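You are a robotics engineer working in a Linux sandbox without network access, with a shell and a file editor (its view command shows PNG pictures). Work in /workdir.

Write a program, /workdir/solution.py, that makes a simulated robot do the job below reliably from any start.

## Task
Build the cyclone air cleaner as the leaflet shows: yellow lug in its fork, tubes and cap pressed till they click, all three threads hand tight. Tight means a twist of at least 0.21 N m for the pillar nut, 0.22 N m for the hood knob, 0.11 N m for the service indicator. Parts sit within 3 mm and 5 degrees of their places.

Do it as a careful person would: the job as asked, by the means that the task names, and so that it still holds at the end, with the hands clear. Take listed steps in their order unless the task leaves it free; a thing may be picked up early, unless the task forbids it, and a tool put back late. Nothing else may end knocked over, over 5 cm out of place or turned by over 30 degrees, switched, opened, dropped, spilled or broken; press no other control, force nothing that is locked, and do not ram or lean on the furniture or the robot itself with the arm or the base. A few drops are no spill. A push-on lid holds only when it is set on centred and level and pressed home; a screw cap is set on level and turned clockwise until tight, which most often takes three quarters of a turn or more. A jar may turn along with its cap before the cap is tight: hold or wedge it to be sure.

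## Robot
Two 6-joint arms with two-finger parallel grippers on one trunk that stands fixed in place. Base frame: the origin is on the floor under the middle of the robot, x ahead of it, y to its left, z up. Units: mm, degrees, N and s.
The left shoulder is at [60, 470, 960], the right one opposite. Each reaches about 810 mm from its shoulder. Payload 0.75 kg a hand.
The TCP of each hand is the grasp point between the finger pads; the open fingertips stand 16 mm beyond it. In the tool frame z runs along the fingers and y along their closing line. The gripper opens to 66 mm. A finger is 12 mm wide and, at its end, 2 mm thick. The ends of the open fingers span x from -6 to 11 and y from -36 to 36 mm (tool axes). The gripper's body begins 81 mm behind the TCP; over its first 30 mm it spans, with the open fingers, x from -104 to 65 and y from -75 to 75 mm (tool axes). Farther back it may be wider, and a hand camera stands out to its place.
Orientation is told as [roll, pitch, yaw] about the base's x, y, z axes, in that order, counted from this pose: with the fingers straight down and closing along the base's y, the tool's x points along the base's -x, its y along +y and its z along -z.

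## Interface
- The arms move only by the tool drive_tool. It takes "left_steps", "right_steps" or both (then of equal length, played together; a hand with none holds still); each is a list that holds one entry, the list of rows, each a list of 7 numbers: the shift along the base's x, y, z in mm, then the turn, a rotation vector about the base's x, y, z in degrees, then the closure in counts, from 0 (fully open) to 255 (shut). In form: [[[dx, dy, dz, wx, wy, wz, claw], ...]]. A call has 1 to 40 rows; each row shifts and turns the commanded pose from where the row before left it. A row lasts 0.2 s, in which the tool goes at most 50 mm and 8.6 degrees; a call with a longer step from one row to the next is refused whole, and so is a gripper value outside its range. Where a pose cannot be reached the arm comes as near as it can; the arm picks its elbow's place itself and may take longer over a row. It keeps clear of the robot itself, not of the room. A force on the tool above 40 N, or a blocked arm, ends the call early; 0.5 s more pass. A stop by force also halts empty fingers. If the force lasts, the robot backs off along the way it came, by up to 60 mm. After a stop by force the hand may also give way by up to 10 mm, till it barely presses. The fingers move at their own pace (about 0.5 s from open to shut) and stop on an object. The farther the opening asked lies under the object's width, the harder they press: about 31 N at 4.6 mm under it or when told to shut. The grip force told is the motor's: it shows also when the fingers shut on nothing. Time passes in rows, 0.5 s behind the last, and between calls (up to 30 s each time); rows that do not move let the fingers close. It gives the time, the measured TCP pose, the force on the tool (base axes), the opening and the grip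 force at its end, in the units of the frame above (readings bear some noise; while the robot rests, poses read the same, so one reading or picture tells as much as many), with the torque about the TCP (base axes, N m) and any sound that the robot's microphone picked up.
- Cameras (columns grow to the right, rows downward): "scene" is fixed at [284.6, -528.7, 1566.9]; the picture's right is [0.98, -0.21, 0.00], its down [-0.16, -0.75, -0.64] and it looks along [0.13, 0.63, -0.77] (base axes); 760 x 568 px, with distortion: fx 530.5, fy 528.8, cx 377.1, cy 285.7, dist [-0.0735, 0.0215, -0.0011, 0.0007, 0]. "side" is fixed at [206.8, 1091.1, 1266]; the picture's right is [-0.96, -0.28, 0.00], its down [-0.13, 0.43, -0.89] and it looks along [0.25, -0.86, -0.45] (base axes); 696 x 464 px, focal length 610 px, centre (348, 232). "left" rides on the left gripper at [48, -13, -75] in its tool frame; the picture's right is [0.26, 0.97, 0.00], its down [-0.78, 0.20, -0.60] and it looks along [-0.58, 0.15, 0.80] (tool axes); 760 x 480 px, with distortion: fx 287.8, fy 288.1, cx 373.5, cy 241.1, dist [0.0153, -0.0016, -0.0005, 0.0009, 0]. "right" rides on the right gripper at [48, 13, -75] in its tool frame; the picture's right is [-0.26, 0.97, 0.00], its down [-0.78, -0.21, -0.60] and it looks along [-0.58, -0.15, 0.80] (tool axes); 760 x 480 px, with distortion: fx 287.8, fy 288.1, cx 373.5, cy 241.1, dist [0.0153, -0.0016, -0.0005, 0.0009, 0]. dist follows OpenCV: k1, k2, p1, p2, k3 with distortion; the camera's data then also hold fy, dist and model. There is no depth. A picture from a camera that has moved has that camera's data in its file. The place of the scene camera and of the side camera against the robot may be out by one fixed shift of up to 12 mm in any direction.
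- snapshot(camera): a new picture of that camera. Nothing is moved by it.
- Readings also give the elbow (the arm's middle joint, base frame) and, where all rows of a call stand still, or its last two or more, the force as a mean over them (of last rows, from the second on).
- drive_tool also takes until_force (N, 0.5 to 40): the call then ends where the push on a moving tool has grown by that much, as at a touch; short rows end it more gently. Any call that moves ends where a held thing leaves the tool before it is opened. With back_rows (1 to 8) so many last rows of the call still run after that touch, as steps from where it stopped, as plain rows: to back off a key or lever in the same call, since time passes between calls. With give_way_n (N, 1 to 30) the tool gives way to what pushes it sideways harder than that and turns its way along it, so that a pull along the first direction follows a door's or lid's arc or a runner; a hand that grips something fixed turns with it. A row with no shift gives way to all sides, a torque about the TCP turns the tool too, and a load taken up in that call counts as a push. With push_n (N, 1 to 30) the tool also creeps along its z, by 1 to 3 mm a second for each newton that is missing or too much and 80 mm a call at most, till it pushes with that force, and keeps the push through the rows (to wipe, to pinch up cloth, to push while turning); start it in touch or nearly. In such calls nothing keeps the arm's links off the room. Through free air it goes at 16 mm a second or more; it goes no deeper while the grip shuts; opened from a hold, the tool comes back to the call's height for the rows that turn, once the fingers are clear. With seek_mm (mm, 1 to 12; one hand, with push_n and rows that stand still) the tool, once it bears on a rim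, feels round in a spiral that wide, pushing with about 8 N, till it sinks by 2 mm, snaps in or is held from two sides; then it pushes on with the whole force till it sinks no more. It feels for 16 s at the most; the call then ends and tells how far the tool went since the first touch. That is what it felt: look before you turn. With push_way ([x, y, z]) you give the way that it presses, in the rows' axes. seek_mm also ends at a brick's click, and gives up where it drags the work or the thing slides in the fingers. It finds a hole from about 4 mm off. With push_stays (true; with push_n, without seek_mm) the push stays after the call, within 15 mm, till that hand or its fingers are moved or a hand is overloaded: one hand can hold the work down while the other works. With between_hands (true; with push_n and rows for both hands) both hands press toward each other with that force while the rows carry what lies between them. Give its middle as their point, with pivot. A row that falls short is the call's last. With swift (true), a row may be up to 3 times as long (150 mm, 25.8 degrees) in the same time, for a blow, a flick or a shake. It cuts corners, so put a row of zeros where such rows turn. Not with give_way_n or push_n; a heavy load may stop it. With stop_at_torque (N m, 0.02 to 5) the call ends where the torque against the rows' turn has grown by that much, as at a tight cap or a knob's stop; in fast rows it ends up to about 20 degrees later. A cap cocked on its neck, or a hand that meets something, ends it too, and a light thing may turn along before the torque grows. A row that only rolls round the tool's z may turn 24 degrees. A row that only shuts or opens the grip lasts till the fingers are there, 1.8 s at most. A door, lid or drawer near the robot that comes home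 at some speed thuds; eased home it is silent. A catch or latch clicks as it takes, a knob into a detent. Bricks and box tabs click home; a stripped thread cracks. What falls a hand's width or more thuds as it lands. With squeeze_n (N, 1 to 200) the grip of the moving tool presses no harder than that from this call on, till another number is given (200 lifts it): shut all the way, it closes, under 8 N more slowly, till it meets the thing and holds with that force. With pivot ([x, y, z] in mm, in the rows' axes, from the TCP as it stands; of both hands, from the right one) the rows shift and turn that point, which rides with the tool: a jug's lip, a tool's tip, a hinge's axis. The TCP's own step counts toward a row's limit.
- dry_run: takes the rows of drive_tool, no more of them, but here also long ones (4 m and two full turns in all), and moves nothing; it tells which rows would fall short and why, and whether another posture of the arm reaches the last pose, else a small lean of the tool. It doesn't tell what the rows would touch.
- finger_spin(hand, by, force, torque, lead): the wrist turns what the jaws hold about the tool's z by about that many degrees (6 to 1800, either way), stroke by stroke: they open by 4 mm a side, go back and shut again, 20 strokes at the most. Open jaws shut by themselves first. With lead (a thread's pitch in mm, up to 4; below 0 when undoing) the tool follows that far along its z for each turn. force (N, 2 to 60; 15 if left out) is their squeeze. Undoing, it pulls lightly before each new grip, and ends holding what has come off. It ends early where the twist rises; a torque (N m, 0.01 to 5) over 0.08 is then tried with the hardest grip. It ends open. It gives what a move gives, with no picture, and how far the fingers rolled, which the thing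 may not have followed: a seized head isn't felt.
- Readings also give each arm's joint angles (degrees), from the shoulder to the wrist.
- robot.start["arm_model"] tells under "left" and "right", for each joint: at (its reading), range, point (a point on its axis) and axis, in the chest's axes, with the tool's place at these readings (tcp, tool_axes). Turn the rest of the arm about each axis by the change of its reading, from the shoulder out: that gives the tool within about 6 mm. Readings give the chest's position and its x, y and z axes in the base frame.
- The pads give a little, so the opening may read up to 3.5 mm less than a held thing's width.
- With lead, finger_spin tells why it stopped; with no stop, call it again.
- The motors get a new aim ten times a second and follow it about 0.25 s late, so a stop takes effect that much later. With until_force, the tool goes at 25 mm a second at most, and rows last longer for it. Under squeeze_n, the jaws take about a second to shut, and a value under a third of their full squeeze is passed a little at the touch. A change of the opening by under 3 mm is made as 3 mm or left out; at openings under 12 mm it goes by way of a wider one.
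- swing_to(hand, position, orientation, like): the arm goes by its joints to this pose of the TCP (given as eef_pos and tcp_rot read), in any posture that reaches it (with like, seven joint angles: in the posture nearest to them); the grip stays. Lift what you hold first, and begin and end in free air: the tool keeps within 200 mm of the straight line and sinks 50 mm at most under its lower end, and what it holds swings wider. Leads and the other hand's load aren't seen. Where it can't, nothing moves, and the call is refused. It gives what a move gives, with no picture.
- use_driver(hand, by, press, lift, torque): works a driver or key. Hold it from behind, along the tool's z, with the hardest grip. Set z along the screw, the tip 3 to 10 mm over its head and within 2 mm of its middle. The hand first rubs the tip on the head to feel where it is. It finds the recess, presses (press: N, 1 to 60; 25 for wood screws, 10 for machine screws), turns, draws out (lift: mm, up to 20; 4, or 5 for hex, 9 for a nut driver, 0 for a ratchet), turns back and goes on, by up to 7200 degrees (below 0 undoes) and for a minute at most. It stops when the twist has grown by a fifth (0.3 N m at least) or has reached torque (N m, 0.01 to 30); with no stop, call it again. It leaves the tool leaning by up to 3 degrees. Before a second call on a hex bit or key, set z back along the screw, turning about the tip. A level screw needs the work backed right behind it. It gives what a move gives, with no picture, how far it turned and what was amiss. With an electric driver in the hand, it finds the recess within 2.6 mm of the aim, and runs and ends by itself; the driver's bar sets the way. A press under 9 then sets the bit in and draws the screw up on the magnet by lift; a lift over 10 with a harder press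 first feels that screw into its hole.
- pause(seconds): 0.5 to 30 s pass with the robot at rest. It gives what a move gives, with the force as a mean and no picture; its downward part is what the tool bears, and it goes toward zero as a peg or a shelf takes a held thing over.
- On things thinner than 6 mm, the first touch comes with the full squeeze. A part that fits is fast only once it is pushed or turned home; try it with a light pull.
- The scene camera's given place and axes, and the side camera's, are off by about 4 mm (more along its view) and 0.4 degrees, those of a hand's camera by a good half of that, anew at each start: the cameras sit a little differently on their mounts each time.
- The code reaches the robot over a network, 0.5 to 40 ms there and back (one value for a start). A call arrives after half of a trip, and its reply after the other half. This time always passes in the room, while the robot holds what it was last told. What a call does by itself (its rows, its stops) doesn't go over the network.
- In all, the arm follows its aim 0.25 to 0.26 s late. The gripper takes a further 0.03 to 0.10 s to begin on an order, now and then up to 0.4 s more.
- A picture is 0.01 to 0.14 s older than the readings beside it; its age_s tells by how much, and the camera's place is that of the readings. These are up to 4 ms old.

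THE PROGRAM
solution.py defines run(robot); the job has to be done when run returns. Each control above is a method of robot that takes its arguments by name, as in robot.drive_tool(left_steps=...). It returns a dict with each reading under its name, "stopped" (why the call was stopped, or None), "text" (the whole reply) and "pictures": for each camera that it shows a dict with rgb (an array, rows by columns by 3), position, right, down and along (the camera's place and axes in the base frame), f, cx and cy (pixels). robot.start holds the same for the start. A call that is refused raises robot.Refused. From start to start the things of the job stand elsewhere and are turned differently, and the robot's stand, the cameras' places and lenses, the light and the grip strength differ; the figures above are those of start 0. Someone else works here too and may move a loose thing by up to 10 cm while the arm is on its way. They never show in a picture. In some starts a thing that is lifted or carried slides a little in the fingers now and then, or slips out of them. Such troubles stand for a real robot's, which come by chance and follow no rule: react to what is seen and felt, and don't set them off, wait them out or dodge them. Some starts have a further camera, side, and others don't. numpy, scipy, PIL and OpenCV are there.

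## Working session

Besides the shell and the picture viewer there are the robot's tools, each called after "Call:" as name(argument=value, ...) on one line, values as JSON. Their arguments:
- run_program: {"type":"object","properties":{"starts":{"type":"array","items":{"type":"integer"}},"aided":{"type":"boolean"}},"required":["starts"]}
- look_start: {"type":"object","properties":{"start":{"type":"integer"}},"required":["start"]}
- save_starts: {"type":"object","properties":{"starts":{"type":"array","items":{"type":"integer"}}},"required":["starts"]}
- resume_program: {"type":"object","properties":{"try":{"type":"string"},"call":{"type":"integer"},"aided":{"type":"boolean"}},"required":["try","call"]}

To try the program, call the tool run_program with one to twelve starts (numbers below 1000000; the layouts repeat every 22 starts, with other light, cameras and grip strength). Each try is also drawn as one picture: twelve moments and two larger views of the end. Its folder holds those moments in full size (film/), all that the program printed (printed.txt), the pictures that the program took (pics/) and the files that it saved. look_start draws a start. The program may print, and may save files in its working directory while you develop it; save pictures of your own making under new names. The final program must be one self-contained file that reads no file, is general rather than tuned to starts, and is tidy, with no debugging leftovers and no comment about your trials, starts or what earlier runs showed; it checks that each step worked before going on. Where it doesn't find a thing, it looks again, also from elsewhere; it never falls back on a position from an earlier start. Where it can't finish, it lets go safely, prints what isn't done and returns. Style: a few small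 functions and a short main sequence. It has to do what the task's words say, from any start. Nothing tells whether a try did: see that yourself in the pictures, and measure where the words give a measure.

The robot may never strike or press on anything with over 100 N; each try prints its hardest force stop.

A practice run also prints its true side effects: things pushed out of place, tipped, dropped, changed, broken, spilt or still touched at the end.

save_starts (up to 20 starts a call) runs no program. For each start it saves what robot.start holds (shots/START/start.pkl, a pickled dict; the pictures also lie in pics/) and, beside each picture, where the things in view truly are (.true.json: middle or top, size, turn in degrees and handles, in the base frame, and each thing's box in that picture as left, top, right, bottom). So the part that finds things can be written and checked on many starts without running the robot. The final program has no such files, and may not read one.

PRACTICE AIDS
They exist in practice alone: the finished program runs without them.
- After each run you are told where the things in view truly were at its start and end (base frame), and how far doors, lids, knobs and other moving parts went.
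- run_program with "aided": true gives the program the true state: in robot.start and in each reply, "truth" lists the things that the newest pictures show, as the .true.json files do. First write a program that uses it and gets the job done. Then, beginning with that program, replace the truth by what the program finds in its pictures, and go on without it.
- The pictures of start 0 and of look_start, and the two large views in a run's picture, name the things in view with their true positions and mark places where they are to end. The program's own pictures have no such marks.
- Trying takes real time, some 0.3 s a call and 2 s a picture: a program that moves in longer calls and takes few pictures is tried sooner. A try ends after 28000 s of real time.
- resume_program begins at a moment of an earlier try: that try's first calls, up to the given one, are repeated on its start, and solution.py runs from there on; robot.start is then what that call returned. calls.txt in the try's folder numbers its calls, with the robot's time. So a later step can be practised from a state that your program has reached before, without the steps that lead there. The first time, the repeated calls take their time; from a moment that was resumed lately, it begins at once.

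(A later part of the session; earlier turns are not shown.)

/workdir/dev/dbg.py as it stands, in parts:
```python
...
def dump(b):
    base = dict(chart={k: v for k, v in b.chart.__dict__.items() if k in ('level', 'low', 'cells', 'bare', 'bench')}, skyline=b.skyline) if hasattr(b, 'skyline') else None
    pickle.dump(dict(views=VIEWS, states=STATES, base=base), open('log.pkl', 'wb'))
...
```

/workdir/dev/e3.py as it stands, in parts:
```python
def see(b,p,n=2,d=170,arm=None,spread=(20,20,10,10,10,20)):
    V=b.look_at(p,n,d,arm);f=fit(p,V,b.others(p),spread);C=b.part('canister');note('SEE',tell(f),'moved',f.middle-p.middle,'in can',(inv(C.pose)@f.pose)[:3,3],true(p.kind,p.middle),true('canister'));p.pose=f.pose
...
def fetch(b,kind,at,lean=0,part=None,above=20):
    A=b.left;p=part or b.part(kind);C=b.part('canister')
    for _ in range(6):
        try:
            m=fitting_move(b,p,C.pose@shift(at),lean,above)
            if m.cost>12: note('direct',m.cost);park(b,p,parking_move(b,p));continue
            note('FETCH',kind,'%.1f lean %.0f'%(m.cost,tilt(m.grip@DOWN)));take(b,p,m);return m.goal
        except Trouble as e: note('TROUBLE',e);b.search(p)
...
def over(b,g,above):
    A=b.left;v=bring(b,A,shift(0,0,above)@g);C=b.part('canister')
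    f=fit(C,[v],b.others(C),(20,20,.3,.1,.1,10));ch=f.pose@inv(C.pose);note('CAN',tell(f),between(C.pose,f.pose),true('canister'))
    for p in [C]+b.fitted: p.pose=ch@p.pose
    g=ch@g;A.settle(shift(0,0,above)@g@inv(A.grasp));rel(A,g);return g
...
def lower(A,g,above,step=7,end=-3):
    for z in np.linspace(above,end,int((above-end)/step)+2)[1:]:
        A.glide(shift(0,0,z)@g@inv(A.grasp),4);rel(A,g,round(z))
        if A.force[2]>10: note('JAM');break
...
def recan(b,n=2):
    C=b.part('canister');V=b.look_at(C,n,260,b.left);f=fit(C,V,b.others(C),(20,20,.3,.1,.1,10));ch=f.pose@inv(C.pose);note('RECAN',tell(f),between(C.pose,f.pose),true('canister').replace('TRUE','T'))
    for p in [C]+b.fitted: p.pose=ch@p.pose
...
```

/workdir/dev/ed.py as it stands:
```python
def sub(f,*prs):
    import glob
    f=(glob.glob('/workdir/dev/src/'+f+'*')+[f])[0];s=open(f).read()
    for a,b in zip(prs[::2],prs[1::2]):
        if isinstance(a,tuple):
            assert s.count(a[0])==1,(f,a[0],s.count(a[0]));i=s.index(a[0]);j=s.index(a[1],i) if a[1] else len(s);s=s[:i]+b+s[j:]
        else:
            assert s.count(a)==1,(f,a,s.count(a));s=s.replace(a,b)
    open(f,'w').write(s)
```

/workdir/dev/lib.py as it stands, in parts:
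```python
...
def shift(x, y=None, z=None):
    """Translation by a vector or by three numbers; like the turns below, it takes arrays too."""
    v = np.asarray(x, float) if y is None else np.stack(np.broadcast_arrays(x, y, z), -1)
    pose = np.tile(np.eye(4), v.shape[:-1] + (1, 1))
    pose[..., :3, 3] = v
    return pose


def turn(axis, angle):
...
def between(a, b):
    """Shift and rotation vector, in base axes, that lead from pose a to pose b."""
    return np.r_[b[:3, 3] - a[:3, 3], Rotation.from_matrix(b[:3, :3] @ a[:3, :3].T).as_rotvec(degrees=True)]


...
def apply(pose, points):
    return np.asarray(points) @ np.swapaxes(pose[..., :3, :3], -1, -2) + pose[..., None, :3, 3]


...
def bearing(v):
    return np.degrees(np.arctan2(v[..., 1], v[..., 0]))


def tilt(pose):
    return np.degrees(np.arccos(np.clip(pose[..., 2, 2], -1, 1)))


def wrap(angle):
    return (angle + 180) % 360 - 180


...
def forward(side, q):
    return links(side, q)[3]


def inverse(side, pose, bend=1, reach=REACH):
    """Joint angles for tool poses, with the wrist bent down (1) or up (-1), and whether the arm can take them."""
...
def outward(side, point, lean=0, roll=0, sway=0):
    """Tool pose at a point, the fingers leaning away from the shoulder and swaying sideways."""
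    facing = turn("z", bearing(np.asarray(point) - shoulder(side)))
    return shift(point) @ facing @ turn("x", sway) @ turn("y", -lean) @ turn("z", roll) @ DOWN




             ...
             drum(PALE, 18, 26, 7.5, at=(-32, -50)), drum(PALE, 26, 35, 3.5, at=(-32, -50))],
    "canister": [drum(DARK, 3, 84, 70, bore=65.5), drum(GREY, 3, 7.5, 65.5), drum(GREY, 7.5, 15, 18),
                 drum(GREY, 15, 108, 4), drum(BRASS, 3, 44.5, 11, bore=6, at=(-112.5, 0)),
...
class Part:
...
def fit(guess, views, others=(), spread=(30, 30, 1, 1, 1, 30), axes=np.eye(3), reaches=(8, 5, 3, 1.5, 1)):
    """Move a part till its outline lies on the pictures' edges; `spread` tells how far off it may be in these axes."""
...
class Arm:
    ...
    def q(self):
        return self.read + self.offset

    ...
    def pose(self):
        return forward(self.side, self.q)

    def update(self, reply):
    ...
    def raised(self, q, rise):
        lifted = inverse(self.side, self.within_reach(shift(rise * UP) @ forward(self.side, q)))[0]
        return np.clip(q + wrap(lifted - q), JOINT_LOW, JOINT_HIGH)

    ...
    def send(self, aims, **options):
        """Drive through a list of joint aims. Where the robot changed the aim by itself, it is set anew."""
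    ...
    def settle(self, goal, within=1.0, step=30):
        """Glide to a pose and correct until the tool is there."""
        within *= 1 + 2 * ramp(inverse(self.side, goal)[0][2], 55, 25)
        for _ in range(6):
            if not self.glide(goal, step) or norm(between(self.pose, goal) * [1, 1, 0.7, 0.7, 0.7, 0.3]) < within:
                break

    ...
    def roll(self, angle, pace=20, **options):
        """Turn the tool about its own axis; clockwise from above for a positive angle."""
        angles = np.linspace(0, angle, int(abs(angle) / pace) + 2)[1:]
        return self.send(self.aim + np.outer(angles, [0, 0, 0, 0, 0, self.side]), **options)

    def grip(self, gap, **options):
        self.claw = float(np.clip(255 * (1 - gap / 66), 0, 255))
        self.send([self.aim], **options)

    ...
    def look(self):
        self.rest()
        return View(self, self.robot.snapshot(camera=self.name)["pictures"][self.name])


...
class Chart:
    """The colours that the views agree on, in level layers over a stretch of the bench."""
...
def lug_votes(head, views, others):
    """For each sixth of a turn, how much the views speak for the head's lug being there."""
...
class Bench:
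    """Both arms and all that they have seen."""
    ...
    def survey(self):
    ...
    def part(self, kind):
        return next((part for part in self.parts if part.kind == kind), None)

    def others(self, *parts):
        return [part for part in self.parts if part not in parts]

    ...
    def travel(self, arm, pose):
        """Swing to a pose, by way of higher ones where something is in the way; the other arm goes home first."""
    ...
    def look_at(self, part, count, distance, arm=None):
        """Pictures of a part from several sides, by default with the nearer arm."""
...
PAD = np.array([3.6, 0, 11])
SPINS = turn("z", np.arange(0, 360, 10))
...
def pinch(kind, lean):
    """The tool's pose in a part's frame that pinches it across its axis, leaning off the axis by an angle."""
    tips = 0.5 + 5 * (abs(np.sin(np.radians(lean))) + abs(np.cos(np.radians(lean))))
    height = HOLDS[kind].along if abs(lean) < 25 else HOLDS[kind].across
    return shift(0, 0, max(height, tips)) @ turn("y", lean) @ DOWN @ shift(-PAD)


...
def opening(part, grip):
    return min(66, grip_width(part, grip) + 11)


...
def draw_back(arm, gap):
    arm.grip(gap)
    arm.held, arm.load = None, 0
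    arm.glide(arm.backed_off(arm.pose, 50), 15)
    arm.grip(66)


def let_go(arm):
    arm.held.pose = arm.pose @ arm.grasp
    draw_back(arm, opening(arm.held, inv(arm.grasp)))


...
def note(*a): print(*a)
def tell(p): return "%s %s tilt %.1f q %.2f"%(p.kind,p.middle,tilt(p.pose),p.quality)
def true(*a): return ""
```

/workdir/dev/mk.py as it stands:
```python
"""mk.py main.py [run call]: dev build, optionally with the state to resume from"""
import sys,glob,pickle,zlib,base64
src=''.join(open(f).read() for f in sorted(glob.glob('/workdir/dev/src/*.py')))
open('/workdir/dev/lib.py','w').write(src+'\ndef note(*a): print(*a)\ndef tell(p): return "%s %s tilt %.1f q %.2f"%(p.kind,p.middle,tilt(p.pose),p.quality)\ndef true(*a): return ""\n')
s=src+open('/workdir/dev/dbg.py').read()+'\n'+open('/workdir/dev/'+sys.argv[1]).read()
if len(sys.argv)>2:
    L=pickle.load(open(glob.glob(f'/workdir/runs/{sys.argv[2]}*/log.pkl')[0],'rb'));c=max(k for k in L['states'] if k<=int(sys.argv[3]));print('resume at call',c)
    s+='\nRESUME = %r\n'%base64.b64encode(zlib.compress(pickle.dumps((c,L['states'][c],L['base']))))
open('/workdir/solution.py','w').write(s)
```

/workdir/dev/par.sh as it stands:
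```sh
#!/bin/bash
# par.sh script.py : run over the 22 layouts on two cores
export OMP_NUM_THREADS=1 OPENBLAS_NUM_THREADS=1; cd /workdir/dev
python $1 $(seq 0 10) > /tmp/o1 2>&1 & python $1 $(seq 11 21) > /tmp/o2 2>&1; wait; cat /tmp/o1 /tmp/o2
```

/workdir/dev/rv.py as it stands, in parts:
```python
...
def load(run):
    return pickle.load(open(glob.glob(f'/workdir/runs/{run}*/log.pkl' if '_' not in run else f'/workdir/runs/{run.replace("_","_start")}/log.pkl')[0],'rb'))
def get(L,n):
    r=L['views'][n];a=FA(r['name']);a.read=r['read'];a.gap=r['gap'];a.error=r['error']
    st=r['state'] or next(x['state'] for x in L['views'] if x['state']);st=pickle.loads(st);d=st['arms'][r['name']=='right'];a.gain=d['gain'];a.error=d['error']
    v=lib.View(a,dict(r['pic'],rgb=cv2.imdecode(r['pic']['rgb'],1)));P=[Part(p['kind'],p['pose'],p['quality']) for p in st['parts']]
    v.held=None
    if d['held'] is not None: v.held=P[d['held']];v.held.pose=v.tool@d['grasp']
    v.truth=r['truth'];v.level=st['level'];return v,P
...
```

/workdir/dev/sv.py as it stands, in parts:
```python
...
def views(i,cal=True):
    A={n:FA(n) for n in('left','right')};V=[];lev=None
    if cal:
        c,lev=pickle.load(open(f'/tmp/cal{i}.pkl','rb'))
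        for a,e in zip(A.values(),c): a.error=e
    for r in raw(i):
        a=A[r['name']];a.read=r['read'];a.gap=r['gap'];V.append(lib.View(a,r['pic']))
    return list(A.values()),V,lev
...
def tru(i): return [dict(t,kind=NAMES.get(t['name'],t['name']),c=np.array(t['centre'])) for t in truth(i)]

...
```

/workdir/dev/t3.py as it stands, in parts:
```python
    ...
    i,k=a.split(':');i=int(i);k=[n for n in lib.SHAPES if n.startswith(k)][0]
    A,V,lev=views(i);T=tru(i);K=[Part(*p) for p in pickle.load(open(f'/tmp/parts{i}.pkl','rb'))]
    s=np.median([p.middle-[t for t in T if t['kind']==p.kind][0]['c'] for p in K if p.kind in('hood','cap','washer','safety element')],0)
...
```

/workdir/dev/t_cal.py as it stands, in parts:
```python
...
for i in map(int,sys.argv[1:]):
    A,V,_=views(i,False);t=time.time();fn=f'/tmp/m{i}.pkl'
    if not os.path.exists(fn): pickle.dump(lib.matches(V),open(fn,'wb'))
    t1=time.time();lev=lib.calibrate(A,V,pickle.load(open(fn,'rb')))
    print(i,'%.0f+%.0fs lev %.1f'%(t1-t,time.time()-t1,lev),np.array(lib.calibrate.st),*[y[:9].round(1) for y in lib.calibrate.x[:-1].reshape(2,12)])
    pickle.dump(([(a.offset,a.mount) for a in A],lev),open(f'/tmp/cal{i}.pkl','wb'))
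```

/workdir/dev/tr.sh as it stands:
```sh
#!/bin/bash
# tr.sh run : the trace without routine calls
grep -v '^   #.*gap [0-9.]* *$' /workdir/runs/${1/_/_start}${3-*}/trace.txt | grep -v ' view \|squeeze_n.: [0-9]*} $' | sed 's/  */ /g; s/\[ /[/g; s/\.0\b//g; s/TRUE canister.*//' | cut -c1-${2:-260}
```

```bash
cd /workdir/dev; export OMP_NUM_THREADS=1 OPENBLAS_NUM_THREADS=1; ls /tmp/m0.pkl /tmp/cal0.pkl; python - <<'E'
from ed import sub
sub('60', '''        self.skyline = np.where(depth > 0, np.minimum(6 + 2.2 * depth, 290), 0)
''','''        self.skyline = np.where(depth > 0, np.minimum(6 + 2.2 * depth, 290), 0)
        self.find_lug(views)

    def find_lug(self, views):
        """The head looks much the same every sixth of a turn: take the turn that has yellow where the lug should be."""
        head = self.part("head")
        votes = lug_votes(head, views, self.others(head))
        note('lug', votes)  # DEV
        if np.diff(np.sort(votes))[-1] < 0.8:
            votes += lug_votes(head, self.look_at(head, 4, 230), self.others(head))
        head.pose = head.pose @ turn("z", 60 * votes.argmax())
''')
E
echo 'def main(b): pass' > m0.py; python mk.py m0.py; mkdir -p cache
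cat > off.py <<'E'
"""offline robot: swings are perfect"""
from rv import *
class OA(lib.Arm):
    quiet=False
    def __init__(s,n='left'):
        s.name=n;s.side=1 if n=='right' else -1;s.error=np.zeros(12);s.gain=np.ones(3);s.held=None;s.grasp=None;s.gap=66;s.load=0
        s.home=lib.inverse(s.side,lib.outward(s.side,(270,-520*s.side,1080)))[0];s.read=s.home
    def swing(s,q):
        if not s.quiet: print('swing',s.name,q,lib.forward(s.side,q)[:3,3])
        s.read=q-s.offset
def bench(run,call):
    L=load(run);b=lib.Bench.__new__(lib.Bench);b.arms=b.left,b.right=OA(),OA();st=pickle.loads(L['states'][max(k for k in L['states'] if k<=call)])
    b.parts=[Part(p['kind'],p['pose'],p['quality']) for p in st['parts']];b.fitted=[b.parts[i] for i in st['fitted']];b.level=st['level'];b.reserved=[]
    for a,d in zip(b.arms,st['arms']): a.__dict__.update(d);a.held=None if d['held'] is None else b.parts[d['held']]
    b.chart=lib.Chart.__new__(lib.Chart);b.chart.__dict__.update(L['base']['chart']);b.skyline=L['base']['skyline'];return b
def cached(i):
    P,lev,ch,sky,E=pickle.load(open(f'/workdir/dev/cache/{i}.pkl','rb'));b=lib.Bench.__new__(lib.Bench);b.arms=b.left,b.right=OA('left'),OA('right')
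    b.parts=[Part(*p) for p in P];b.fitted=[];b.reserved=[];b.level=lev;b.chart=lib.Chart.__new__(lib.Chart);b.chart.__dict__.update(ch);b.skyline=sky
    return b
E
cat > t_find.py <<'E'
from off import *
import time
LOG=[];lib.note=lambda *a:LOG.append(a)
for i in map(int,sys.argv[1:]):
    A,V,_=views(i,False);T=tru(i);t0=time.time();b=lib.Bench.__new__(lib.Bench);b.arms=b.left,b.right=A;b.parts=[];b.fitted=[];b.tour=lambda:V;b.look_at=lambda *a:[]
    lib.matches=lambda V:pickle.load(open(f'/tmp/m{i}.pkl','rb'));b.survey();K=b.parts;lev=b.level
    mid=lambda p:apply(p.pose,[0,{'head':-5,'canister':-3}.get(p.kind,0),p.height/2])[0]
    P=np.array([mid(p) for p in K[1:]]);Q=np.array([min([t['c'] for t in T if t['kind']==p.kind],key=lambda c:norm(c-p.middle)) for p in K[1:]]);g=norm(P-Q,axis=1)<25
    R=lib.Rotation.align_vectors(P[g]-P[g].mean(0),Q[g]-Q[g].mean(0))[0];E=norm(R.apply(Q-Q[g].mean(0))+P[g].mean(0)-P,axis=1);txt=''
    for k in lib.SHAPES:
        f=[p for p in K if p.kind==k]
        e=[E[K.index(p)-1]*(k!='rack')+sum(abs(lib.wrap(bearing(p.pose[:3,0])-t['yaw']))/2 for t in T if t['kind']==k and k in('head','canister')) for p in f]
        txt+=' %s %d%s'%(k[:3],min([p.quality for p in f]or[0])*100,' ERR%d'%max(e or[99]) if max(e or[99])>3 else '')
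    print(i,'%.0fs lev %.1f'%(time.time()-t0,lev),'rms %.1f'%np.sqrt(np.mean(E[g]**2)),txt,len(K),'lug %.1f'%np.diff(np.sort(LOG[-1][1]))[-1],flush=True)
    pickle.dump([(p.kind,p.pose,p.quality) for p in K],open(f'/tmp/parts{i}.pkl','wb'));pickle.dump(([a.error for a in A],lev),open(f'/tmp/cal{i}.pkl','wb'))
    pickle.dump(([(p.kind,p.pose,p.quality) for p in K],lev,{k:v for k,v in b.chart.__dict__.items() if k in('level','low','cells','bare','bench')},b.skyline,[a.error for a in A]),open(f'cache/{i}.pkl','wb'))
E
(./par.sh t_find.py > /tmp/find.out 2>&1 &); sleep 2; echo started
```

```text
/tmp/cal0.pkl
/tmp/m0.pkl
started
```

```bash
cd /workdir/dev; export OMP_NUM_THREADS=1 OPENBLAS_NUM_THREADS=1; cat >> e3.py <<'E'
def strokes(b,p,n,off=1,step=30):
    A=b.left;C=b.part('canister');gr=pinch(p.kind,0)@shift(3.6-off,0,0);w=opening(p,gr)
    for k in range(n):
        G=shift(p.pose[:3,3])@SPINS@gr;q=inverse(-1,G)[0];i=abs(q[:,5]-155).argmin();g=G[i]
        if k==0: b.travel(A,shift(0,0,40)@g);A.grip(w)
        else: A.swing(A.raised(q[i],6))
        A.settle(g,1.2,10);A.grip(0,squeeze_n=200);M=[];A.heard='';z0=A.pose[2,3];e=between(g,A.pose)
        while A.q[5]>-160+step:
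            ok=A.roll(step);M.append('%d'%(100*A.reply['left_moment'][2]))
            if not ok: break
        note('STROKE',k,' '.join(M),'at',e[:3],'dz %.1f'%(A.pose[2,3]-z0),A.force,A.gap,A.heard);A.grip(w)
        v=A.look();f=fit(p,[v],b.others(p),(3,3,3,.1,.1,.1),reaches=(3,2,1));note('   ',tell(f),(inv(C.pose)@f.pose)[:3,3],true(p.kind,p.middle),true('canister')[4:])
        if f.quality>.25: p.pose=f.pose
        if A.heard: break
    draw_back(A,w)
E
cat > m1.py <<'E'
def main(b):
    A=b.left;C=b.part('canister');recan(b)
    g=over(b,fetch(b,'hood',(0,0,155),30,above=55),55);lower(A,g,55,8,-5);let_go(A);H=b.part('hood');see(b,H,d=200);b.fitted.append(H)
    g=over(b,fetch(b,'knob',(0,0,191),0),19);lower(A,g,19,3);let_go(A);K=b.part('knob');see(b,K)
    strokes(b,K,9)
    b.travel(A,forward(A.side,A.home))
E
cat e3.py m1.py > e.py; python mk.py e.py 029 9999
```

```text
resume at call 1012
```

Call:
resume_program(try="029_start0", call=1012, aided=true)

```text
start 0: the program ran to its end; ended at 1491 s after 267 calls; force stops 0; side effects: none; picture: runs/030_start0/film.png
truly, at the start (base frame, mm): cleaner canister middle [602.0, 262.0, 794.0], turned 57.0 degrees; safety element middle [514.0, 507.0, 769.0], turned -169.0 degrees; main element middle [487.0, 630.0, 782.0], turned 91.0 degrees; sealing washer middle [394.0, -118.0, 765.0], turned -81.0 degrees; cyclone head middle [647.0, 532.0, 786.0], turned -97.0 degrees; rain hood middle [607.0, -1.0, 758.0], turned -87.0 degrees; pillar nut middle [621.0, -179.0, 751.0], turned -130.0 degrees; hood knob middle [505.0, -251.0, 751.0], turned 6.0 degrees; service indicator middle [330.0, -194.0, 754.0], turned 91.0 degrees; transit cap middle [397.0, -257.0, 747.0],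 turned 86.0 degrees; swirl tube middle [346.0, 214.0, 752.0], turned -68.0 degrees; swirl tube middle [409.0, 343.0, 752.0], turned -57.0 degrees; swirl tube middle [366.0, 115.0, 752.0], turned 45.0 degrees; swirl tube middle [346.0, 328.0, 752.0], turned -101.0 degrees; swirl tube middle [422.0, 236.0, 753.0], turned 178.0 degrees; swirl tube middle [394.0, 286.0, 753.0], turned 44.0 degrees
truly, at the end (base frame, mm): cleaner canister middle [574.0, 310.0, 794.0], turned 47.0 degrees; main element middle [572.0, 311.0, 790.0], turned 36.0 degrees; cyclone head middle [575.0, 308.0, 864.0], turned 48.0 degrees; rain hood middle [572.0, 313.0, 914.0], turned 161.0 degrees; pillar nut middle [572.0, 312.0, 890.0], turned -177.0 degrees; hood knob middle [572.0, 312.0, 943.0], turned -10.0 degrees; service indicator middle [330.0, -194.0, 754.0], turned 91.0 degrees; transit cap middle [647.0, 393.0, 798.0], turned -40.0 degrees; swirl tube middle [557.0, 356.0, 877.0], turned 114.0 degrees; swirl tube middle [409.0, 343.0, 752.0], turned -57.0 degrees; swirl tube middle [525.0, 321.0, 877.0], turned -100.0 degrees; swirl tube middle [346.0, 328.0, 752.0], turned -101.0 degrees; swirl tube middle [388.0, 236.0, 752.0], turned -170.0 degrees; swirl tube middle [603.0, 347.0, 877.0], turned 66.0 degrees
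```

```bash
cd /workdir/dev; ./tr.sh 030 200 | grep -iv refused | head -100; cat /tmp/find.out
```

```text
RECAN canister [537.4 314.7 793. ] tilt 0.2 yaw 55.6 q 0.44 [2.8 1.4 -0. -0. -0. 0.2] T canister [540, 310, 794] yaw 55 tilt 0
direct inf
PARK hood [608.3 2.1 755.9] tilt 0 yaw -9.7 q 0.78 left cost 3.6 lean 45 [444. 538. 737.9] tilt 0
hover hood [609.5 2.2 756. ] tilt 0.3 yaw -9.7 q 0.73 moved [1.2 0.1 0.1] TRUE hood [607, -1, 758] yaw -87 tilt 0
gap 35 grasp off [0.2 0.1 -0.9 -0.3 0.2 0. ]
in hand q 0.57 0.58 [-0. 0.6 -0.3 -0.2 -0.2 0.2] [-0. 0.6 -0.3 -0.2 -0.3 0.2] hood [448.4 537.1 798.8] tilt 1.3 yaw -89.8 q 0.57 TRUE hood [449, 535, 800] yaw -167 tilt 1
 down [0.8 1.1 0.3 0.1 0.1 -0. ] [-4.7 -1.3 6.7]
FETCH hood 0.2 lean 0
hover hood [444.4 539.7 755.9] tilt 0.3 yaw -89.9 q 0.74 moved [-0.5 0.6 -0.3] TRUE hood [445, 537, 758] yaw -167 tilt 0
gap 35 grasp off [-1.1 0.1 -1.9 -0.2 -0.2 -0.1]
in hand q 0.68 0.68 [0.3 0.6 -0.1 -0.3 -0.5 -0. ] [0.3 0.6 -0.2 -0.2 -0.5 -0. ] hood [538.9 314.8 986.2] tilt 0.3 yaw -114.3 q 0.68 TRUE hood [538, 312, 988] yaw 169 tilt 0
CAN canister [537.4 314.7 793. ] tilt 0.2 yaw 55.6 q 0.00 [0. 0. 0. 0. 0. 0.] 
 rel [0.5 0. 55.1 0. -0. -0.1] F [-5.1 2.3 -1.5]
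 rel 48 [-0.7 -0.6 47.3 -0.2 0.2 0. ] F [5.7 -1.7 0.5]
 rel 40 [-0.8 0. 41.6 -0.1 -0. 0. ] F [5.7 -2.2 1.1]
 rel 32 [0.1 0.2 31.9 -0. 0.1 0. ] F [0. -0.2 1.1]
 rel 25 [-0.1 0.1 25.2 -0.1 0. 0. ] F [1.2 0.3 0.5]
 rel 18 [-0.2 -0.1 16.6 -0. 0.2 0. ] F [1.3 -0.4 0.6]
 rel 10 [0. -0.1 10.9 -0.1 0. 0. ] F [1.5 -0.2 0.4]
 rel 2 [-0.2 0.1 1.7 -0.1 -0. 0. ] F [1.1 -0.8 1.3]
 rel -5 [0.2 -0. 0.1 0.1 -0.3 -0.1] F [-2.2 0.8 7.6]
SEE hood [537.7 315. 912.2] tilt 0.5 yaw -114.5 q 0.61 moved [-0. -0.1 0.1] in can [-0.1 -0. 155.2] TRUE hood [537, 312, 914] yaw 169 tilt 0 
direct inf
PARK knob [506.5 -248.8 749.3] tilt 0.2 yaw 0.1 q 0.65 right cost 2.9 lean 38 [354. 160. 737.9] tilt 0
hover knob [506.4 -248.5 749.4] tilt 0.4 yaw -0 q 0.60 moved [-0.1 0.3 0.2] TRUE knob [505, -251, 751] yaw 6 tilt 0
gap 34.4 grasp off [1. -0.7 -1.1 -0.2 0.5 -0.3]
in hand q 0.59 0.59 [-0.3 -0.1 -0.1 -0. -0.2 0. ] [-0.3 -0. -0.2 -0. -0.3 0. ] knob [354.7 162.6 795.2] tilt 0.8 yaw -50.2 q 0.59 TRUE knob [354, 160, 797] yaw -44 tilt 1
 down [2.5 0.2 0.8 0.3 -0.4 -0.5] [-2.3 -4.1 3. ]
FETCH knob 0.9 lean 0
hover knob [356.9 159.5 749.9] tilt 0.7 yaw -49.7 q 0.62 moved [0.5 -0.6 0.2] TRUE knob [356, 157, 751] yaw -44 tilt 0
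gap 34.7 grasp off [-0.8 -0.3 -1. 0. 0.1 0.6]
in hand q 0.35 0.37 [0.4 0.5 0.1 0.1 0.5 -0. ] [1. 0.5 -0.3 0.1 1.6 -0. ] knob [538.8 316.3 980.7] tilt 0.9 yaw -24.3 q 0.35 TRUE knob [538, 313, 983] yaw -19 tilt 0
CAN canister [537.4 314.7 793. ] tilt 0.2 yaw 55.6 q 0.00 [0. 0. 0. 0. 0. 0.] 
 rel [-0. -0.8 18.4 0.2 0.1 -0. ] F [6.3 -2.2 -0.5]
 rel 16 [0.1 -1. 17. 0.2 -0. -0.1] F [5.6 -1.8 -0.1]
 rel 14 [0.1 0.3 13.3 0.2 -0. -0. ] F [4.2 -1.4 0.3]
 rel 11 [0.3 0.1 11.2 0.1 -0.1 -0. ] F [6. -1.6 0.9]
 rel 8 [0.3 -0.5 7.2 -0.2 -0.1 -0.2] F [-1.1 0. 5.1]
 rel 5 [0.5 -0.6 7. -0.2 -0.2 -0.3] F [-0.8 -1. 12.7]
JAM
SEE knob [538.3 314.6 948.4] tilt 1.5 yaw -24.7 q 0.55 moved [0.1 -0.1 0.4] in can [0. -0.6 198.4] TRUE knob [537, 311, 950] yaw -18 tilt 0 
STROKE 0 2 7 6 6 7 2 5 4 4 2 at [-1.1 -0.2 0.4] dz -1.1 [-2.1 1.6 -0.2] 34.1 
 knob [535.1 314.9 947.5] tilt 1.4 yaw -24.7 q 0.40 [-1.6 2.2 197.5] TRUE knob [534, 312, 949] yaw 43 tilt 0 canister [537, 311, 794] yaw 55 tilt 0
STROKE 1 4 4 4 1 7 2 3 5 3 3 at [-0.2 0.1 -0.5] dz -0.9 [1.2 -1.4 -0.6] 34.4 
 knob [533.5 315.2 946.4] tilt 1.4 yaw -24.7 q 0.45 [-2.2 3.6 196.4] TRUE knob [532, 313, 948] yaw 103 tilt 0 canister [535, 311, 794] yaw 55 tilt 0
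STROKE 2 4 11 7 4 5 3 4 2 3 2 at [1. -1.2 -0.3] dz -0.9 [1.1 0.8 0.1] 33.5 
 knob [533.5 315.3 945.5] tilt 1.4 yaw -24.7 q 0.41 [-2.1 3.7 195.5] TRUE knob [532, 313, 947] yaw 169 tilt 0 canister [535, 311, 794] yaw 55 tilt 0
STROKE 3 1 3 0 1 2 6 4 4 4 4 at [-0.2 0.2 0.9] dz -1.7 [0.9 0.7 -1. ] 33.5 
 knob [531.4 316.2 944.6] tilt 1.4 yaw -24.7 q 0.42 [-2.6 5.9 194.6] TRUE knob [530, 313, 946] yaw -131 tilt 0 canister [533, 312, 794] yaw 54 tilt 0
STROKE 4 1 5 7 2 4 6 2 2 2 4 at [-0.7 0. 0.6] dz -0.9 [-0.3 0. -0.4] 35 
 knob [529.3 316.3 943.5] tilt 1.3 yaw -24.7 q 0.44 [-3.6 7.7 193.4] TRUE knob [528, 314, 945] yaw -70 tilt 0 canister [531, 312, 794] yaw 54 tilt 0
STROKE 5 6 5 5 6 5 4 1 4 6 4 at [-0.3 0.2 -0.4] dz -0.9 [1.9 -0.9 -0.2] 33.2 
 knob [527.8 316.5 942.3] tilt 1.3 yaw -24.7 q 0.41 [-4.3 9.1 192.3] TRUE knob [527, 314, 944] yaw -8 tilt 0 canister [529, 312, 794] yaw 54 tilt 0
STROKE 6 2 3 4 5 5 0 2 5 2 4 at [-0.3 0.4 -0.7] dz -1.4 [-0.5 0.4 1.2] 33.2 
 knob [527.9 316.3 941.3] tilt 1.3 yaw -24.7 q 0.42 [-4.4 8.9 191.3] TRUE knob [527, 314, 943] yaw 49 tilt 0 canister [529, 312, 794] yaw 54 tilt 0
 #1250 1460s drive l 2 [0. 0. 0.] p [524. 316.6 952.6] F [-1. 0. -1.] Mz 0 gap 0 {'stopped': 'stopped in row 1 (left hand): the held thing left the tool; the commanded pose is now the measured one', '
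STROKE 7 30 57 54 77 2 3 at [-0.1 -0.2 -1.2] dz -0.4 [-1.8 -0.1 -1.2] 0 
 knob [526.5 314.6 943.2] tilt 1.3 yaw -24.7 q 0.02 [-6.7 9.1 193.2] TRUE knob [548, 311, 943] yaw -11 tilt 0 canister [550, 309, 794] yaw 46 tilt 0
STROKE 8 12 9 10 -2 11 12 6 -2 10 13 at [-3.6 0.4 -6.9] dz -6.7 [-3.1 4.9 9.5] 0 
 knob [527.7 319.8 943. ] tilt 1.3 yaw -24.7 q 0.05 [-1.6 11. 192.9] TRUE knob [572, 312, 943] yaw -10 tilt 0 canister [574, 310, 794] yaw 47 tilt 0
0 56s lev 737.7 rms 0.8  rac 73 can 56 hea 59 mai 56 hoo 69 saf 48 cap 61 nut 46 ind 57 was 66 kno 65 tub 43 17 lug 6.6
1 67s lev 738.8 rms 1.0  rac 60 can 54 hea 61 mai 50 hoo 72 saf 53 cap 71 nut 40 ind 41 was 72 kno 57 tub 34 17 lug 6.4
2 60s lev 740.4 rms 1.0  rac 65 can 59 hea 58 mai 56 hoo 70 saf 50 cap 50 nut 42 ind 56 was 65 kno 54 tub 39 17 lug 7.7
3 66s lev 738.1 rms 1.4  rac 67 can 57 hea 52 mai 59 hoo 67 saf 54 cap 71 nut 40 ind 50 was 58 kno 50 tub 36 17 lug 1.2
4 48s lev 740.4 rms 1.2  rac 71 can 60 hea 59 mai 50 hoo 70 saf 49 cap 63 nut 35 ind 55 was 68 kno 53 tub 44 17 lug 3.0
5 49s lev 740.9 rms 1.3  rac 60 can 51 hea 50 mai 49 hoo 70 saf 51 cap 73 nut 39 ind 49 was 60 kno 57 tub 32 17 lug 5.0
6 50s lev 741.3 rms 1.2  rac 56 can 57 hea 59 mai 58 hoo 69 saf 52 cap 51 nut 37 ind 51 was 58 kno 54 tub 39 17 lug 3.0
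7 49s lev 742.5 rms 1.9  rac 60 can 54 hea 50 mai 52 hoo 71 saf 46 cap 71 nut 49 ind 51 was 67 kno 54 tub 27 ERR613 17 lug 2.3
8 50s lev 743.0 rms 1.0  rac 72 can 51 hea 54 mai 50 hoo 70 saf 48 cap 58 nut 40 ind 48 was 76 kno 64 tub 38 17 lug 4.7
9 51s lev 740.3 rms 1.1  rac 62 can 53 hea 56 mai 45 hoo 68 saf 46 cap 59 nut 40 ind 48 was 61 kno 54 tub 34 17 lug 4.4
10 49s lev 741.4 rms 1.1  rac 68 can 55 hea 56 mai 51 hoo 67 saf 46 cap 68 nut 42 ind 52 was 72 kno 61 tub 34 17 lug 4.5
11 56s lev 741.4 rms 1.3  rac 66 can 53 hea 60 mai 54 hoo 71 saf 49 cap 63 nut 20 ERR421 ind 61 was 60 kno 52 tub 40 17 lug 3.2
12 71s lev 739.1 rms 0.8  rac 73 can 61 hea 55 mai 55 hoo 69 saf 58 cap 61 nut 34 ind 57 was 67 kno 57 tub 39 17 lug 4.9
13 53s lev 741.5 rms 1.4  rac 73 can 56 hea 58 mai 50 hoo 77 saf 51 cap 63 nut 38 ind 60 was 67 kno 47 tub 40 17 lug 5.6
Traceback (most recent call last):
  File "/workdir/dev/t_find.py", line 6, in <module>
    lib.matches=lambda V:pickle.load(open(f'/tmp/m{i}.pkl','rb'));b.survey();K=b.parts;lev=b.level
                                                                  ~~~~~~~~^^
  File "/workdir/dev/lib.py", line 893, in survey
    self.find_lug(views)
    ~~~~~~~~~~~~~^^^^^^^
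  File "/workdir/dev/lib.py", line 901, in find_lug
    votes += lug_votes(head, self.look_at(head, 4, 230), self.others(head))
             ~~~~~~~~~^^^^^^^^^^^^^^^^^^^^^^^^^^^^^^^^^^^^^^^^^^^^^^^^^^^^^
  File "/workdir/dev/lib.py", line 826, in lug_votes
    return votes.reshape(6, -1).mean(1)
           ^^^^^^^^^^^^^
AttributeError: 'int' object has no attribute 'reshape'
```

```bash
cd /workdir/dev
for r in 020 021 022; do echo $r; grep -o '#[0-9]* .*Mz [-0-9.]* gap [0-9.]*' /workdir/runs/$r*/trace.txt | awk '{g=$NF; m=$(NF-2); if (g<33 && g>20) printf "%d ", m*100; else printf "|"} END {print ""}' | sed 's/|\+/| /g' | cut -c1-900; done; ./tr.sh 022 200 | head -12; ./tr.sh 021 200 | head -12
```

```text
020
| -3 2 | 0 2 | 0 5 4 6 3 4 0 1 3 0 8 5 4 7 | -2 5 3 4 3 7 7 12 22 32 21 28 31 30 10 20 14 22 28 28 13 | 
021
| 0 23 21 37 5 5 5 43 3 7 7 54 5 5 6 6 8 51 28 14 28 | 
022
| 4 19 26 26 19 31 9 42 13 31 11 26 64 | -1 27 25 45 | -2 27 27 42 | 
hard [-1. 2. 31.] q6 149.9 e -0 M 0.04 -166 836 [58, 47, 69]
fine [-0. 2. 30.] q6 141.4 e 1.5 M 0.19 -166 836 [58, 47, 69]
fine [0. 2. 30.] q6 131.8 e 1.9 M 0.26 -166 836 [58, 47, 69]
fine [1. 2. 30.] q6 121.5 e 1.6 M 0.26 -166 836 [58, 47, 69]
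fine [1. 2. 30.] q6 111.1 e 1.2 M 0.19 -166 836 [58, 47, 69]
fine [1. 2. 30.] q6 101.9 e 2 M 0.31 -167 837 [58, 47, 69]
fine [1. 2. 30.] q6 90.7 e 0.8 M 0.09 -167 836 [58, 47, 69]
fine [1. 2. 29.] q6 82.4 e 2.5 M 0.42 -167 836 [58, 46, 69]
fine [2. 2. 29.] q6 70.9 e 1 M 0.13 -167 836 [58, 46, 69]
fine [1. 1. 29.] q6 61.8 e 1.9 M 0.31 -167 837 [58, 46, 69]
fine [0. 0. 29.] q6 50.9 e 1 M 0.11 -167 837 [58, 46, 69]
fine [-0. -0. 28.] q6 41.7 e 1.8 M 0.26 -167 836 [58, 46, 69]
hard [1. 1. 29.] q6 149.5 e -0 M 0 -32 837 [58, 48, 70]
fine [2. 0. 29.] q6 141.3 e 1.8 M 0.23 -35 837 [58, 48, 70]
fine [2. -1. 28.] q6 130.9 e 1.4 M 0.21 -35 837 [58, 48, 70]
fine [2. -2. 28.] q6 122 e 2.5 M 0.37 -36 837 [58, 48, 70]
fine [2. -3. 28.] q6 110.3 e 0.8 M 0.05 -41 837 [58, 47, 70]
fine [2. -3. 28.] q6 100.5 e 0.9 M 0.05 -49 837 [58, 47, 70]
fine [1. -3. 29.] q6 90.3 e 0.8 M 0.05 -59 837 [58, 47, 70]
fine [1. -3. 28.] q6 82.4 e 2.9 M 0.43 -66 837 [58, 47, 70]
fine [0. -3. 28.] q6 70.4 e 0.9 M 0.03 -78 837 [58, 47, 70]
fine [-0. -2. 28.] q6 60.1 e 0.5 M 0.07 -89 837 [58, 47, 70]
fine [-1. -1. 28.] q6 50.2 e 0.7 M 0.07 -99 837 [58, 47, 70]
fine [-1. -1. 28.] q6 43.4 e 3.9 M 0.54 -105 837 [58, 47, 70]
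```

```bash
cd /workdir/dev; export OMP_NUM_THREADS=1 OPENBLAS_NUM_THREADS=1; python - <<'E'
from ed import sub
sub('40', ('    def roll(self','    def grip('), '''    def roll(self, angle):
        """Turn the tool about the line between its pads; clockwise from above for a positive angle."""
        turns = turn("z", np.linspace(0, angle, int(abs(angle) / 8.2) + 2)[1:])
        aims = inverse(self.side, forward(self.side, self.aim) @ shift(PAD) @ turns @ shift(-PAD))[0]
        return self.send(aims)

''')
sub('70','PAD = np.array([3.6, 0, 11])\n','')
sub('10','REACH = 597\n','PAD = np.array([3.6, 0, 11])\nREACH = 597\n')
sub('55','    votes = 0\n','    votes = np.zeros(len(spots))\n')
E
cat > m1.py <<'E'
def main(b):
    A=b.left;C=b.part('canister');recan(b)
    g=over(b,fetch(b,'indicator',(-112.5,0,36),90),14);lower(A,g,14,3);let_go(A);K=b.part('indicator');see(b,K)
    if tilt(K.pose)<15 and K.pose[2,3]>b.level+30: strokes(b,K,9,3.6,24)
    b.travel(A,forward(A.side,A.home))
E
cat e3.py m1.py > e.py; python mk.py e.py 011 91; (python t_find.py 14 15 16 17 18 19 20 21 > /tmp/find2.out 2>&1 &)
```

```text
resume at call 91
```

Call:
resume_program(try="011_start0", call=91, aided=true)

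```text
start 0: the program ran to its end; ended at 423 s after 252 calls; force stops 0; side effects: none; picture: runs/031_start0/film.png
truly, at the start (base frame, mm): cleaner canister middle [602.0, 262.0, 794.0], turned 57.0 degrees; safety element middle [514.0, 507.0, 769.0], turned -169.0 degrees; main element middle [487.0, 630.0, 782.0], turned 91.0 degrees; sealing washer middle [394.0, -118.0, 765.0], turned -81.0 degrees; cyclone head middle [647.0, 532.0, 786.0], turned -97.0 degrees; rain hood middle [607.0, -1.0, 758.0], turned -87.0 degrees; pillar nut middle [621.0, -179.0, 751.0], turned -130.0 degrees; hood knob middle [505.0, -251.0, 751.0], turned 6.0 degrees; service indicator middle [330.0, -194.0, 754.0], turned 91.0 degrees; transit cap middle [397.0, -257.0, 747.0], turned 86.0 degrees; swirl tube middle [346.0, 214.0, 752.0], turned -68.0 degrees; swirl tube middle [409.0, 343.0, 752.0], turned -57.0 degrees; swirl tube middle [366.0, 115.0, 752.0], turned 45.0 degrees; swirl tube middle [346.0, 328.0, 752.0], turned -101.0 degrees; swirl tube middle [422.0, 236.0, 753.0], turned 178.0 degrees; swirl tube middle [394.0, 286.0, 753.0], turned 44.0 degrees
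truly, at the end (base frame, mm): cleaner canister middle [539.0, 311.0, 794.0], turned 60.0 degrees; safety element middle [514.0, 507.0, 769.0], turned -169.0 degrees; main element middle [487.0, 630.0, 782.0], turned 91.0 degrees; sealing washer middle [394.0, -118.0, 765.0], turned -81.0 degrees; cyclone head middle [647.0, 532.0, 786.0], turned -97.0 degrees; rain hood middle [607.0, -1.0, 758.0], turned -87.0 degrees; pillar nut middle [621.0, -179.0, 751.0], turned -130.0 degrees; hood knob middle [505.0, -251.0, 751.0], turned 6.0 degrees; service indicator middle [453.0, 125.0, 763.0], turned 112.0 degrees; transit cap middle [397.0, -257.0, 747.0], turned 86.0 degrees; swirl tube middle [346.0, 214.0, 752.0], turned -68.0 degrees; swirl tube middle [409.0, 343.0, 752.0], turned -57.0 degrees; swirl tube middle [366.0, 115.0, 752.0], turned 45.0 degrees; swirl tube middle [346.0, 328.0, 752.0], turned -101.0 degrees; swirl tube middle [405.0, 235.0, 752.0], turned -165.0 degrees; swirl tube middle [394.0, 286.0, 753.0], turned 44.0 degrees
```

```bash
cd /workdir/dev; ./tr.sh 031 200 | grep -iv refused | head -70
```

```text
RECAN canister [536.5 315.7 792.8] tilt 0.2 yaw 60.3 q 0.56 [0.1 -0. -0.1 -0. 0. -0. ] T canister [539, 311, 794] yaw 60 tilt 0
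direct inf
PARK indicator [331.2 -193.7 752.7] tilt 89 yaw -66 q 0.57 right cost 10.2 lean 105 [404. 15.8 769.9] tilt 90
hover indicator [329.6 -194. 752.7] tilt 89 yaw -73.9 q 0.01 moved [-1.6 -0.3 0. ] TRUE indicator [338, -286, 754] yaw 2 tilt 90
TROUBLE the indicator has moved
SEARCH ['indicator [339.6 -286. 753.3] tilt 90 yaw 4 q 0.62'] TRUE indicator [338, -286, 754] yaw 2 tilt 90
direct inf
PARK indicator [339.6 -286. 753.3] tilt 90 yaw 4 q 0.57 right cost 7.8 lean 105 [404. 15.8 769.9] tilt 90
hover indicator [339.6 -285. 755. ] tilt 90.8 yaw 70.9 q 0.59 moved [0. 1. 1.7] TRUE indicator [338, -286, 754] yaw 2 tilt 90
gap 24.5 grasp off [0.8 -0.8 0. 0.3 -0.1 0. ]
in hand q 0.54 0.54 [0. 0.3 0.3 0. -0.1 0. ] [-0.1 0.2 0.6 0. -0.3 0. ] indicator [417.5 37.6 813.4] tilt 89.3 yaw 53.4 q 0.54 TRUE indicator [416, 35, 813] yaw 162 tilt 88
 down [1.2 1.2 2.5 0.2 -0.3 0.1] [1.2 -0.5 7.8]
FETCH indicator 2.6 lean 45
hover indicator [420.8 39.6 772.5] tilt 89.7 yaw 34.6 q 0.58 moved [3.8 2.2 0. ] TRUE indicator [417, 34, 772] yaw 150 tilt 90
gap 25.1 grasp off [0.8 0.7 -0.9 0. 0.1 -0.1]
in hand q 0.48 0.49 [0.4 -0. 0.3 -0. -0.1 -0. ] [0.3 0.1 0.6 -0.1 -0.1 -0.1] indicator [483.2 217. 847.9] tilt 1 yaw 80 q 0.48 TRUE indicator [483, 216, 845] yaw -104 tilt 2
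CAN canister [536.9 315.3 793.1] tilt 0.2 yaw 60.3 q 0.54 [0.4 -0.4 0.3 0. 0.1 0. ] 
 rel [2.4 6.6 13.3 0.5 0.3 0.8] F [-2.7 2.2 0.1]
 rel 11 [2.2 3.2 12.6 0.2 -0.1 0.3] F [0.9 0.8 3.2]
 rel 8 [2.3 3.1 12.5 0.5 -0.4 0. ] F [2.4 -2.5 10.6]
JAM
SEE indicator [486.9 218.6 806. ] tilt 3.9 yaw 80.7 q 0.07 moved [3.6 -1.9 -5.6] in can [-107.3 -3.8 43. ] TRUE indicator [453, 125, 763] yaw 112 tilt 180 
STROKE 0 2 1 1 1 -4 -2 -3 2 -2 0 0 -2 at [-0.4 -0.5 -0.3] dz -6.1 [2.6 -2.2 -0.9] 0 
 indicator [486.5 217.5 806.3] tilt 3.9 yaw 80.7 q 0.04 [-108.4 -4. 43.3] TRUE indicator [453, 125, 763] yaw 112 tilt 180 canister [539, 311, 794] yaw 60 tilt 0
STROKE 1 1 2 -1 2 0 5 3 3 -4 0 0 -1 at [0.9 0.4 1. ] dz 0.8 [3.9 -1.7 -1.1] 0 
 indicator [485.8 216.1 802.2] tilt 3.9 yaw 80.7 q 0.03 [-110. -4. 39.2] TRUE indicator [453, 125, 763] yaw 112 tilt 180 canister [539, 311, 794] yaw 60 tilt 0
STROKE 2 -1 1 -4 0 -6 -3 -2 -4 -2 2 -1 1 at [1.3 -0. -0.7] dz -6.7 [1.7 -0.1 -0.3] 0 
 indicator [487. 217.6 806.7] tilt 3.9 yaw 80.7 q 0.04 [-108.1 -4.3 43.8] TRUE indicator [453, 125, 763] yaw 112 tilt 180 canister [539, 311, 794] yaw 60 tilt 0
STROKE 3 -2 1 -1 0 -1 -2 1 -1 3 1 0 0 at [-0.2 -0.6 0.5] dz 0.7 [4.3 -1. -0.2] 0 
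 indicator [486.5 216.4 804.3] tilt 3.9 yaw 80.7 q 0.04 [-109.4 -4.5 41.3] TRUE indicator [453, 125, 763] yaw 112 tilt 180 canister [539, 311, 794] yaw 60 tilt 0
STROKE 4 2 -2 -3 -2 0 0 0 -2 -3 -1 0 -2 at [0.3 0.3 -0.5] dz -10.3 [3.8 -1.6 -0.9] 0 
 indicator [486.9 219.3 807.3] tilt 3.9 yaw 80.7 q 0.04 [-106.7 -3.4 44.3] TRUE indicator [453, 125, 763] yaw 112 tilt 180 canister [539, 311, 794] yaw 60 tilt 0
STROKE 5 1 3 -3 2 7 1 2 -1 2 2 2 2 at [0.4 -0. -0.1] dz 1.2 [3. -1.6 -0.8] 0 
 indicator [486.2 216.8 803.2] tilt 3.9 yaw 80.7 q 0.03 [-109.2 -4.1 40.2] TRUE indicator [453, 125, 763] yaw 112 tilt 180 canister [539, 311, 794] yaw 60 tilt 0
STROKE 6 -2 -2 2 0 -1 1 -1 2 -2 -3 0 4 at [-1.7 0.5 -0.3] dz -10 [4.1 -2. -1.5] 0 
 indicator [484.7 218.8 802.2] tilt 3.9 yaw 80.7 q 0.04 [-108.2 -1.7 39.2] TRUE indicator [453, 125, 763] yaw 112 tilt 180 canister [539, 311, 794] yaw 60 tilt 0
STROKE 7 1 -2 -1 0 0 3 -1 0 0 1 -3 1 at [0.1 0.7 -0.5] dz 1.2 [3.2 -2.4 -1.6] 0 
 indicator [485.8 217.2 803.8] tilt 3.9 yaw 80.7 q 0.04 [-109.1 -3.5 40.8] TRUE indicator [453, 125, 763] yaw 112 tilt 180 canister [539, 311, 794] yaw 60 tilt 0
STROKE 8 1 1 1 -3 -2 1 -2 -3 -2 -1 1 1 at [-0.3 -0.3 0.1] dz -9.4 [3.6 -1.7 -0.2] 0 
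 indicator [486.4 218.2 805. ] tilt 3.9 yaw 80.7 q 0.05 [-107.9 -3.5 42. ] TRUE indicator [453, 125, 763] yaw 112 tilt 180 canister [539, 311, 794] yaw 60 tilt 0
```

```bash
cd /workdir/dev; export OMP_NUM_THREADS=1; grep -n -B8 -A12 '^CAN' /workdir/runs/031*/trace.txt | sed 's/  */ /g; s/\[ /[/g' | cut -c1-170; python - <<'E'
from off import *
L=load('031');print([(i,v['call']) for i,v in enumerate(L['views'])])
for v in L['views'][9:12]: print(v['name'],v['read'])
E
```

```text
57- #144 190s drive l 1 [0. 0. 0.] p [424.6 45.1 786.4] F [1. 0. 2.] Mz -0.02 gap 25.1 {'squeeze_n': 200} 
58-gap 25.1 grasp off [0.8 0.7 -0.9 0. 0.1 -0.1]
59- #145 192s drive l 4 [3.5 -2.9 71.6] p [426.1 44.1 839.6] F [2. -2. -2.] Mz 0.07 gap 25.1 
60- #146 192s swing l p [424.3 44.2 880.4] F [-0. 0. -2.] Mz 0.1 gap 25.1 
61- #147 195s swing l p [477.3 206. 903.2] F [-4. 4. -1.] Mz -0.01 gap 25.1 
62- #148 196s swing l p [479.8 204.8 857.7] F [0. 0. 0.] Mz 0.0 gap 25.1 
63- #150 view 10
64-in hand q 0.48 0.49 [0.4 -0. 0.3 -0. -0.1 -0. ] [0.3 0.1 0.6 -0.1 -0.1 -0.1] indicator [483.2 217. 847.9] tilt 1.0 yaw 80.0 q 0.48 TRUE indicator [483.0, 216.0, 845.0]
65:CAN canister [536.9 315.3 793.1] tilt 0.2 yaw 60.3 q 0.54 [0.4 -0.4 0.3 0. 0.1 0. ] TRUE canister [539.0, 311.0, 794.0] yaw 60.0 tilt 0
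66- #151 198s drive l 2 [2.3 -0. -31.8] p [479.5 206.3 821.3] F [-3. 4. 1.] Mz 0.07 gap 25.1 
67- #152 199s drive l 1 [5.4 6. 13.5] p [484.9 213.8 821.6] F [1. -1. -2.] Mz -0.01 gap 25.1 
68- #153 200s drive l 1 [-6.7 -10.1 0.2] p [478.7 204.3 820.9] F [1. -2. -2.] Mz -0.06 gap 25.1 
69- #154 200s drive l 1 [4.7 8.2 0.4] p [482.7 212.4 823.5] F [4. -5. -2.] Mz 0.04 gap 25.1 
70- #155 201s drive l 1 [-7.6 -5.9 -13.4] p [476.4 205.3 821.4] F [-3. 4. -0.] Mz -0.06 gap 25.1 
71- #156 202s drive l 1 [4. 5.8 0.3] p [480.6 211.5 821.4] F [-3. 2. 0.] Mz -0.03 gap 25.1 
72- rel [2.4 6.6 13.3 0.5 0.3 0.8] F [-2.7 2.2 0.1]
73- #157 203s drive l 2 [-3.9 -5.6 -4.4] p [480.2 208.2 820.7] F [1. 1. 3.] Mz 0.06 gap 25.1 
74- rel 11 [2.2 3.2 12.6 0.2 -0.1 0.3] F [0.9 0.8 3.2]
75- #158 204s drive l 2 [-1.5 -1.1 -5.1] p [480. 208. 820.5] F [2. -2. 11.] Mz 0.06 gap 25.1 
76- rel 8 [2.3 3.1 12.5 0.5 -0.4 0. ] F [2.4 -2.5 10.6]
77-JAM
[(0, 94), (1, 97), (2, 102), (3, 105), (4, 108), (5, 111), (6, 114), (7, 117), (8, 126), (9, 135), (10, 150), (11, 165), (12, 168), (13, 189), (14, 212), (15, 230), (16, 248), (17, 266), (18, 284), (19, 303), (20, 321), (21, 339)]
left [  31.48   48.09   71.5    50.1    68.03 -111.8 ]
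left [ 45.53  53.46  53.98 -35.23  99.4  -51.77]
left [ 31.    31.66  75.16   0.55  73.6  -30.08]
```

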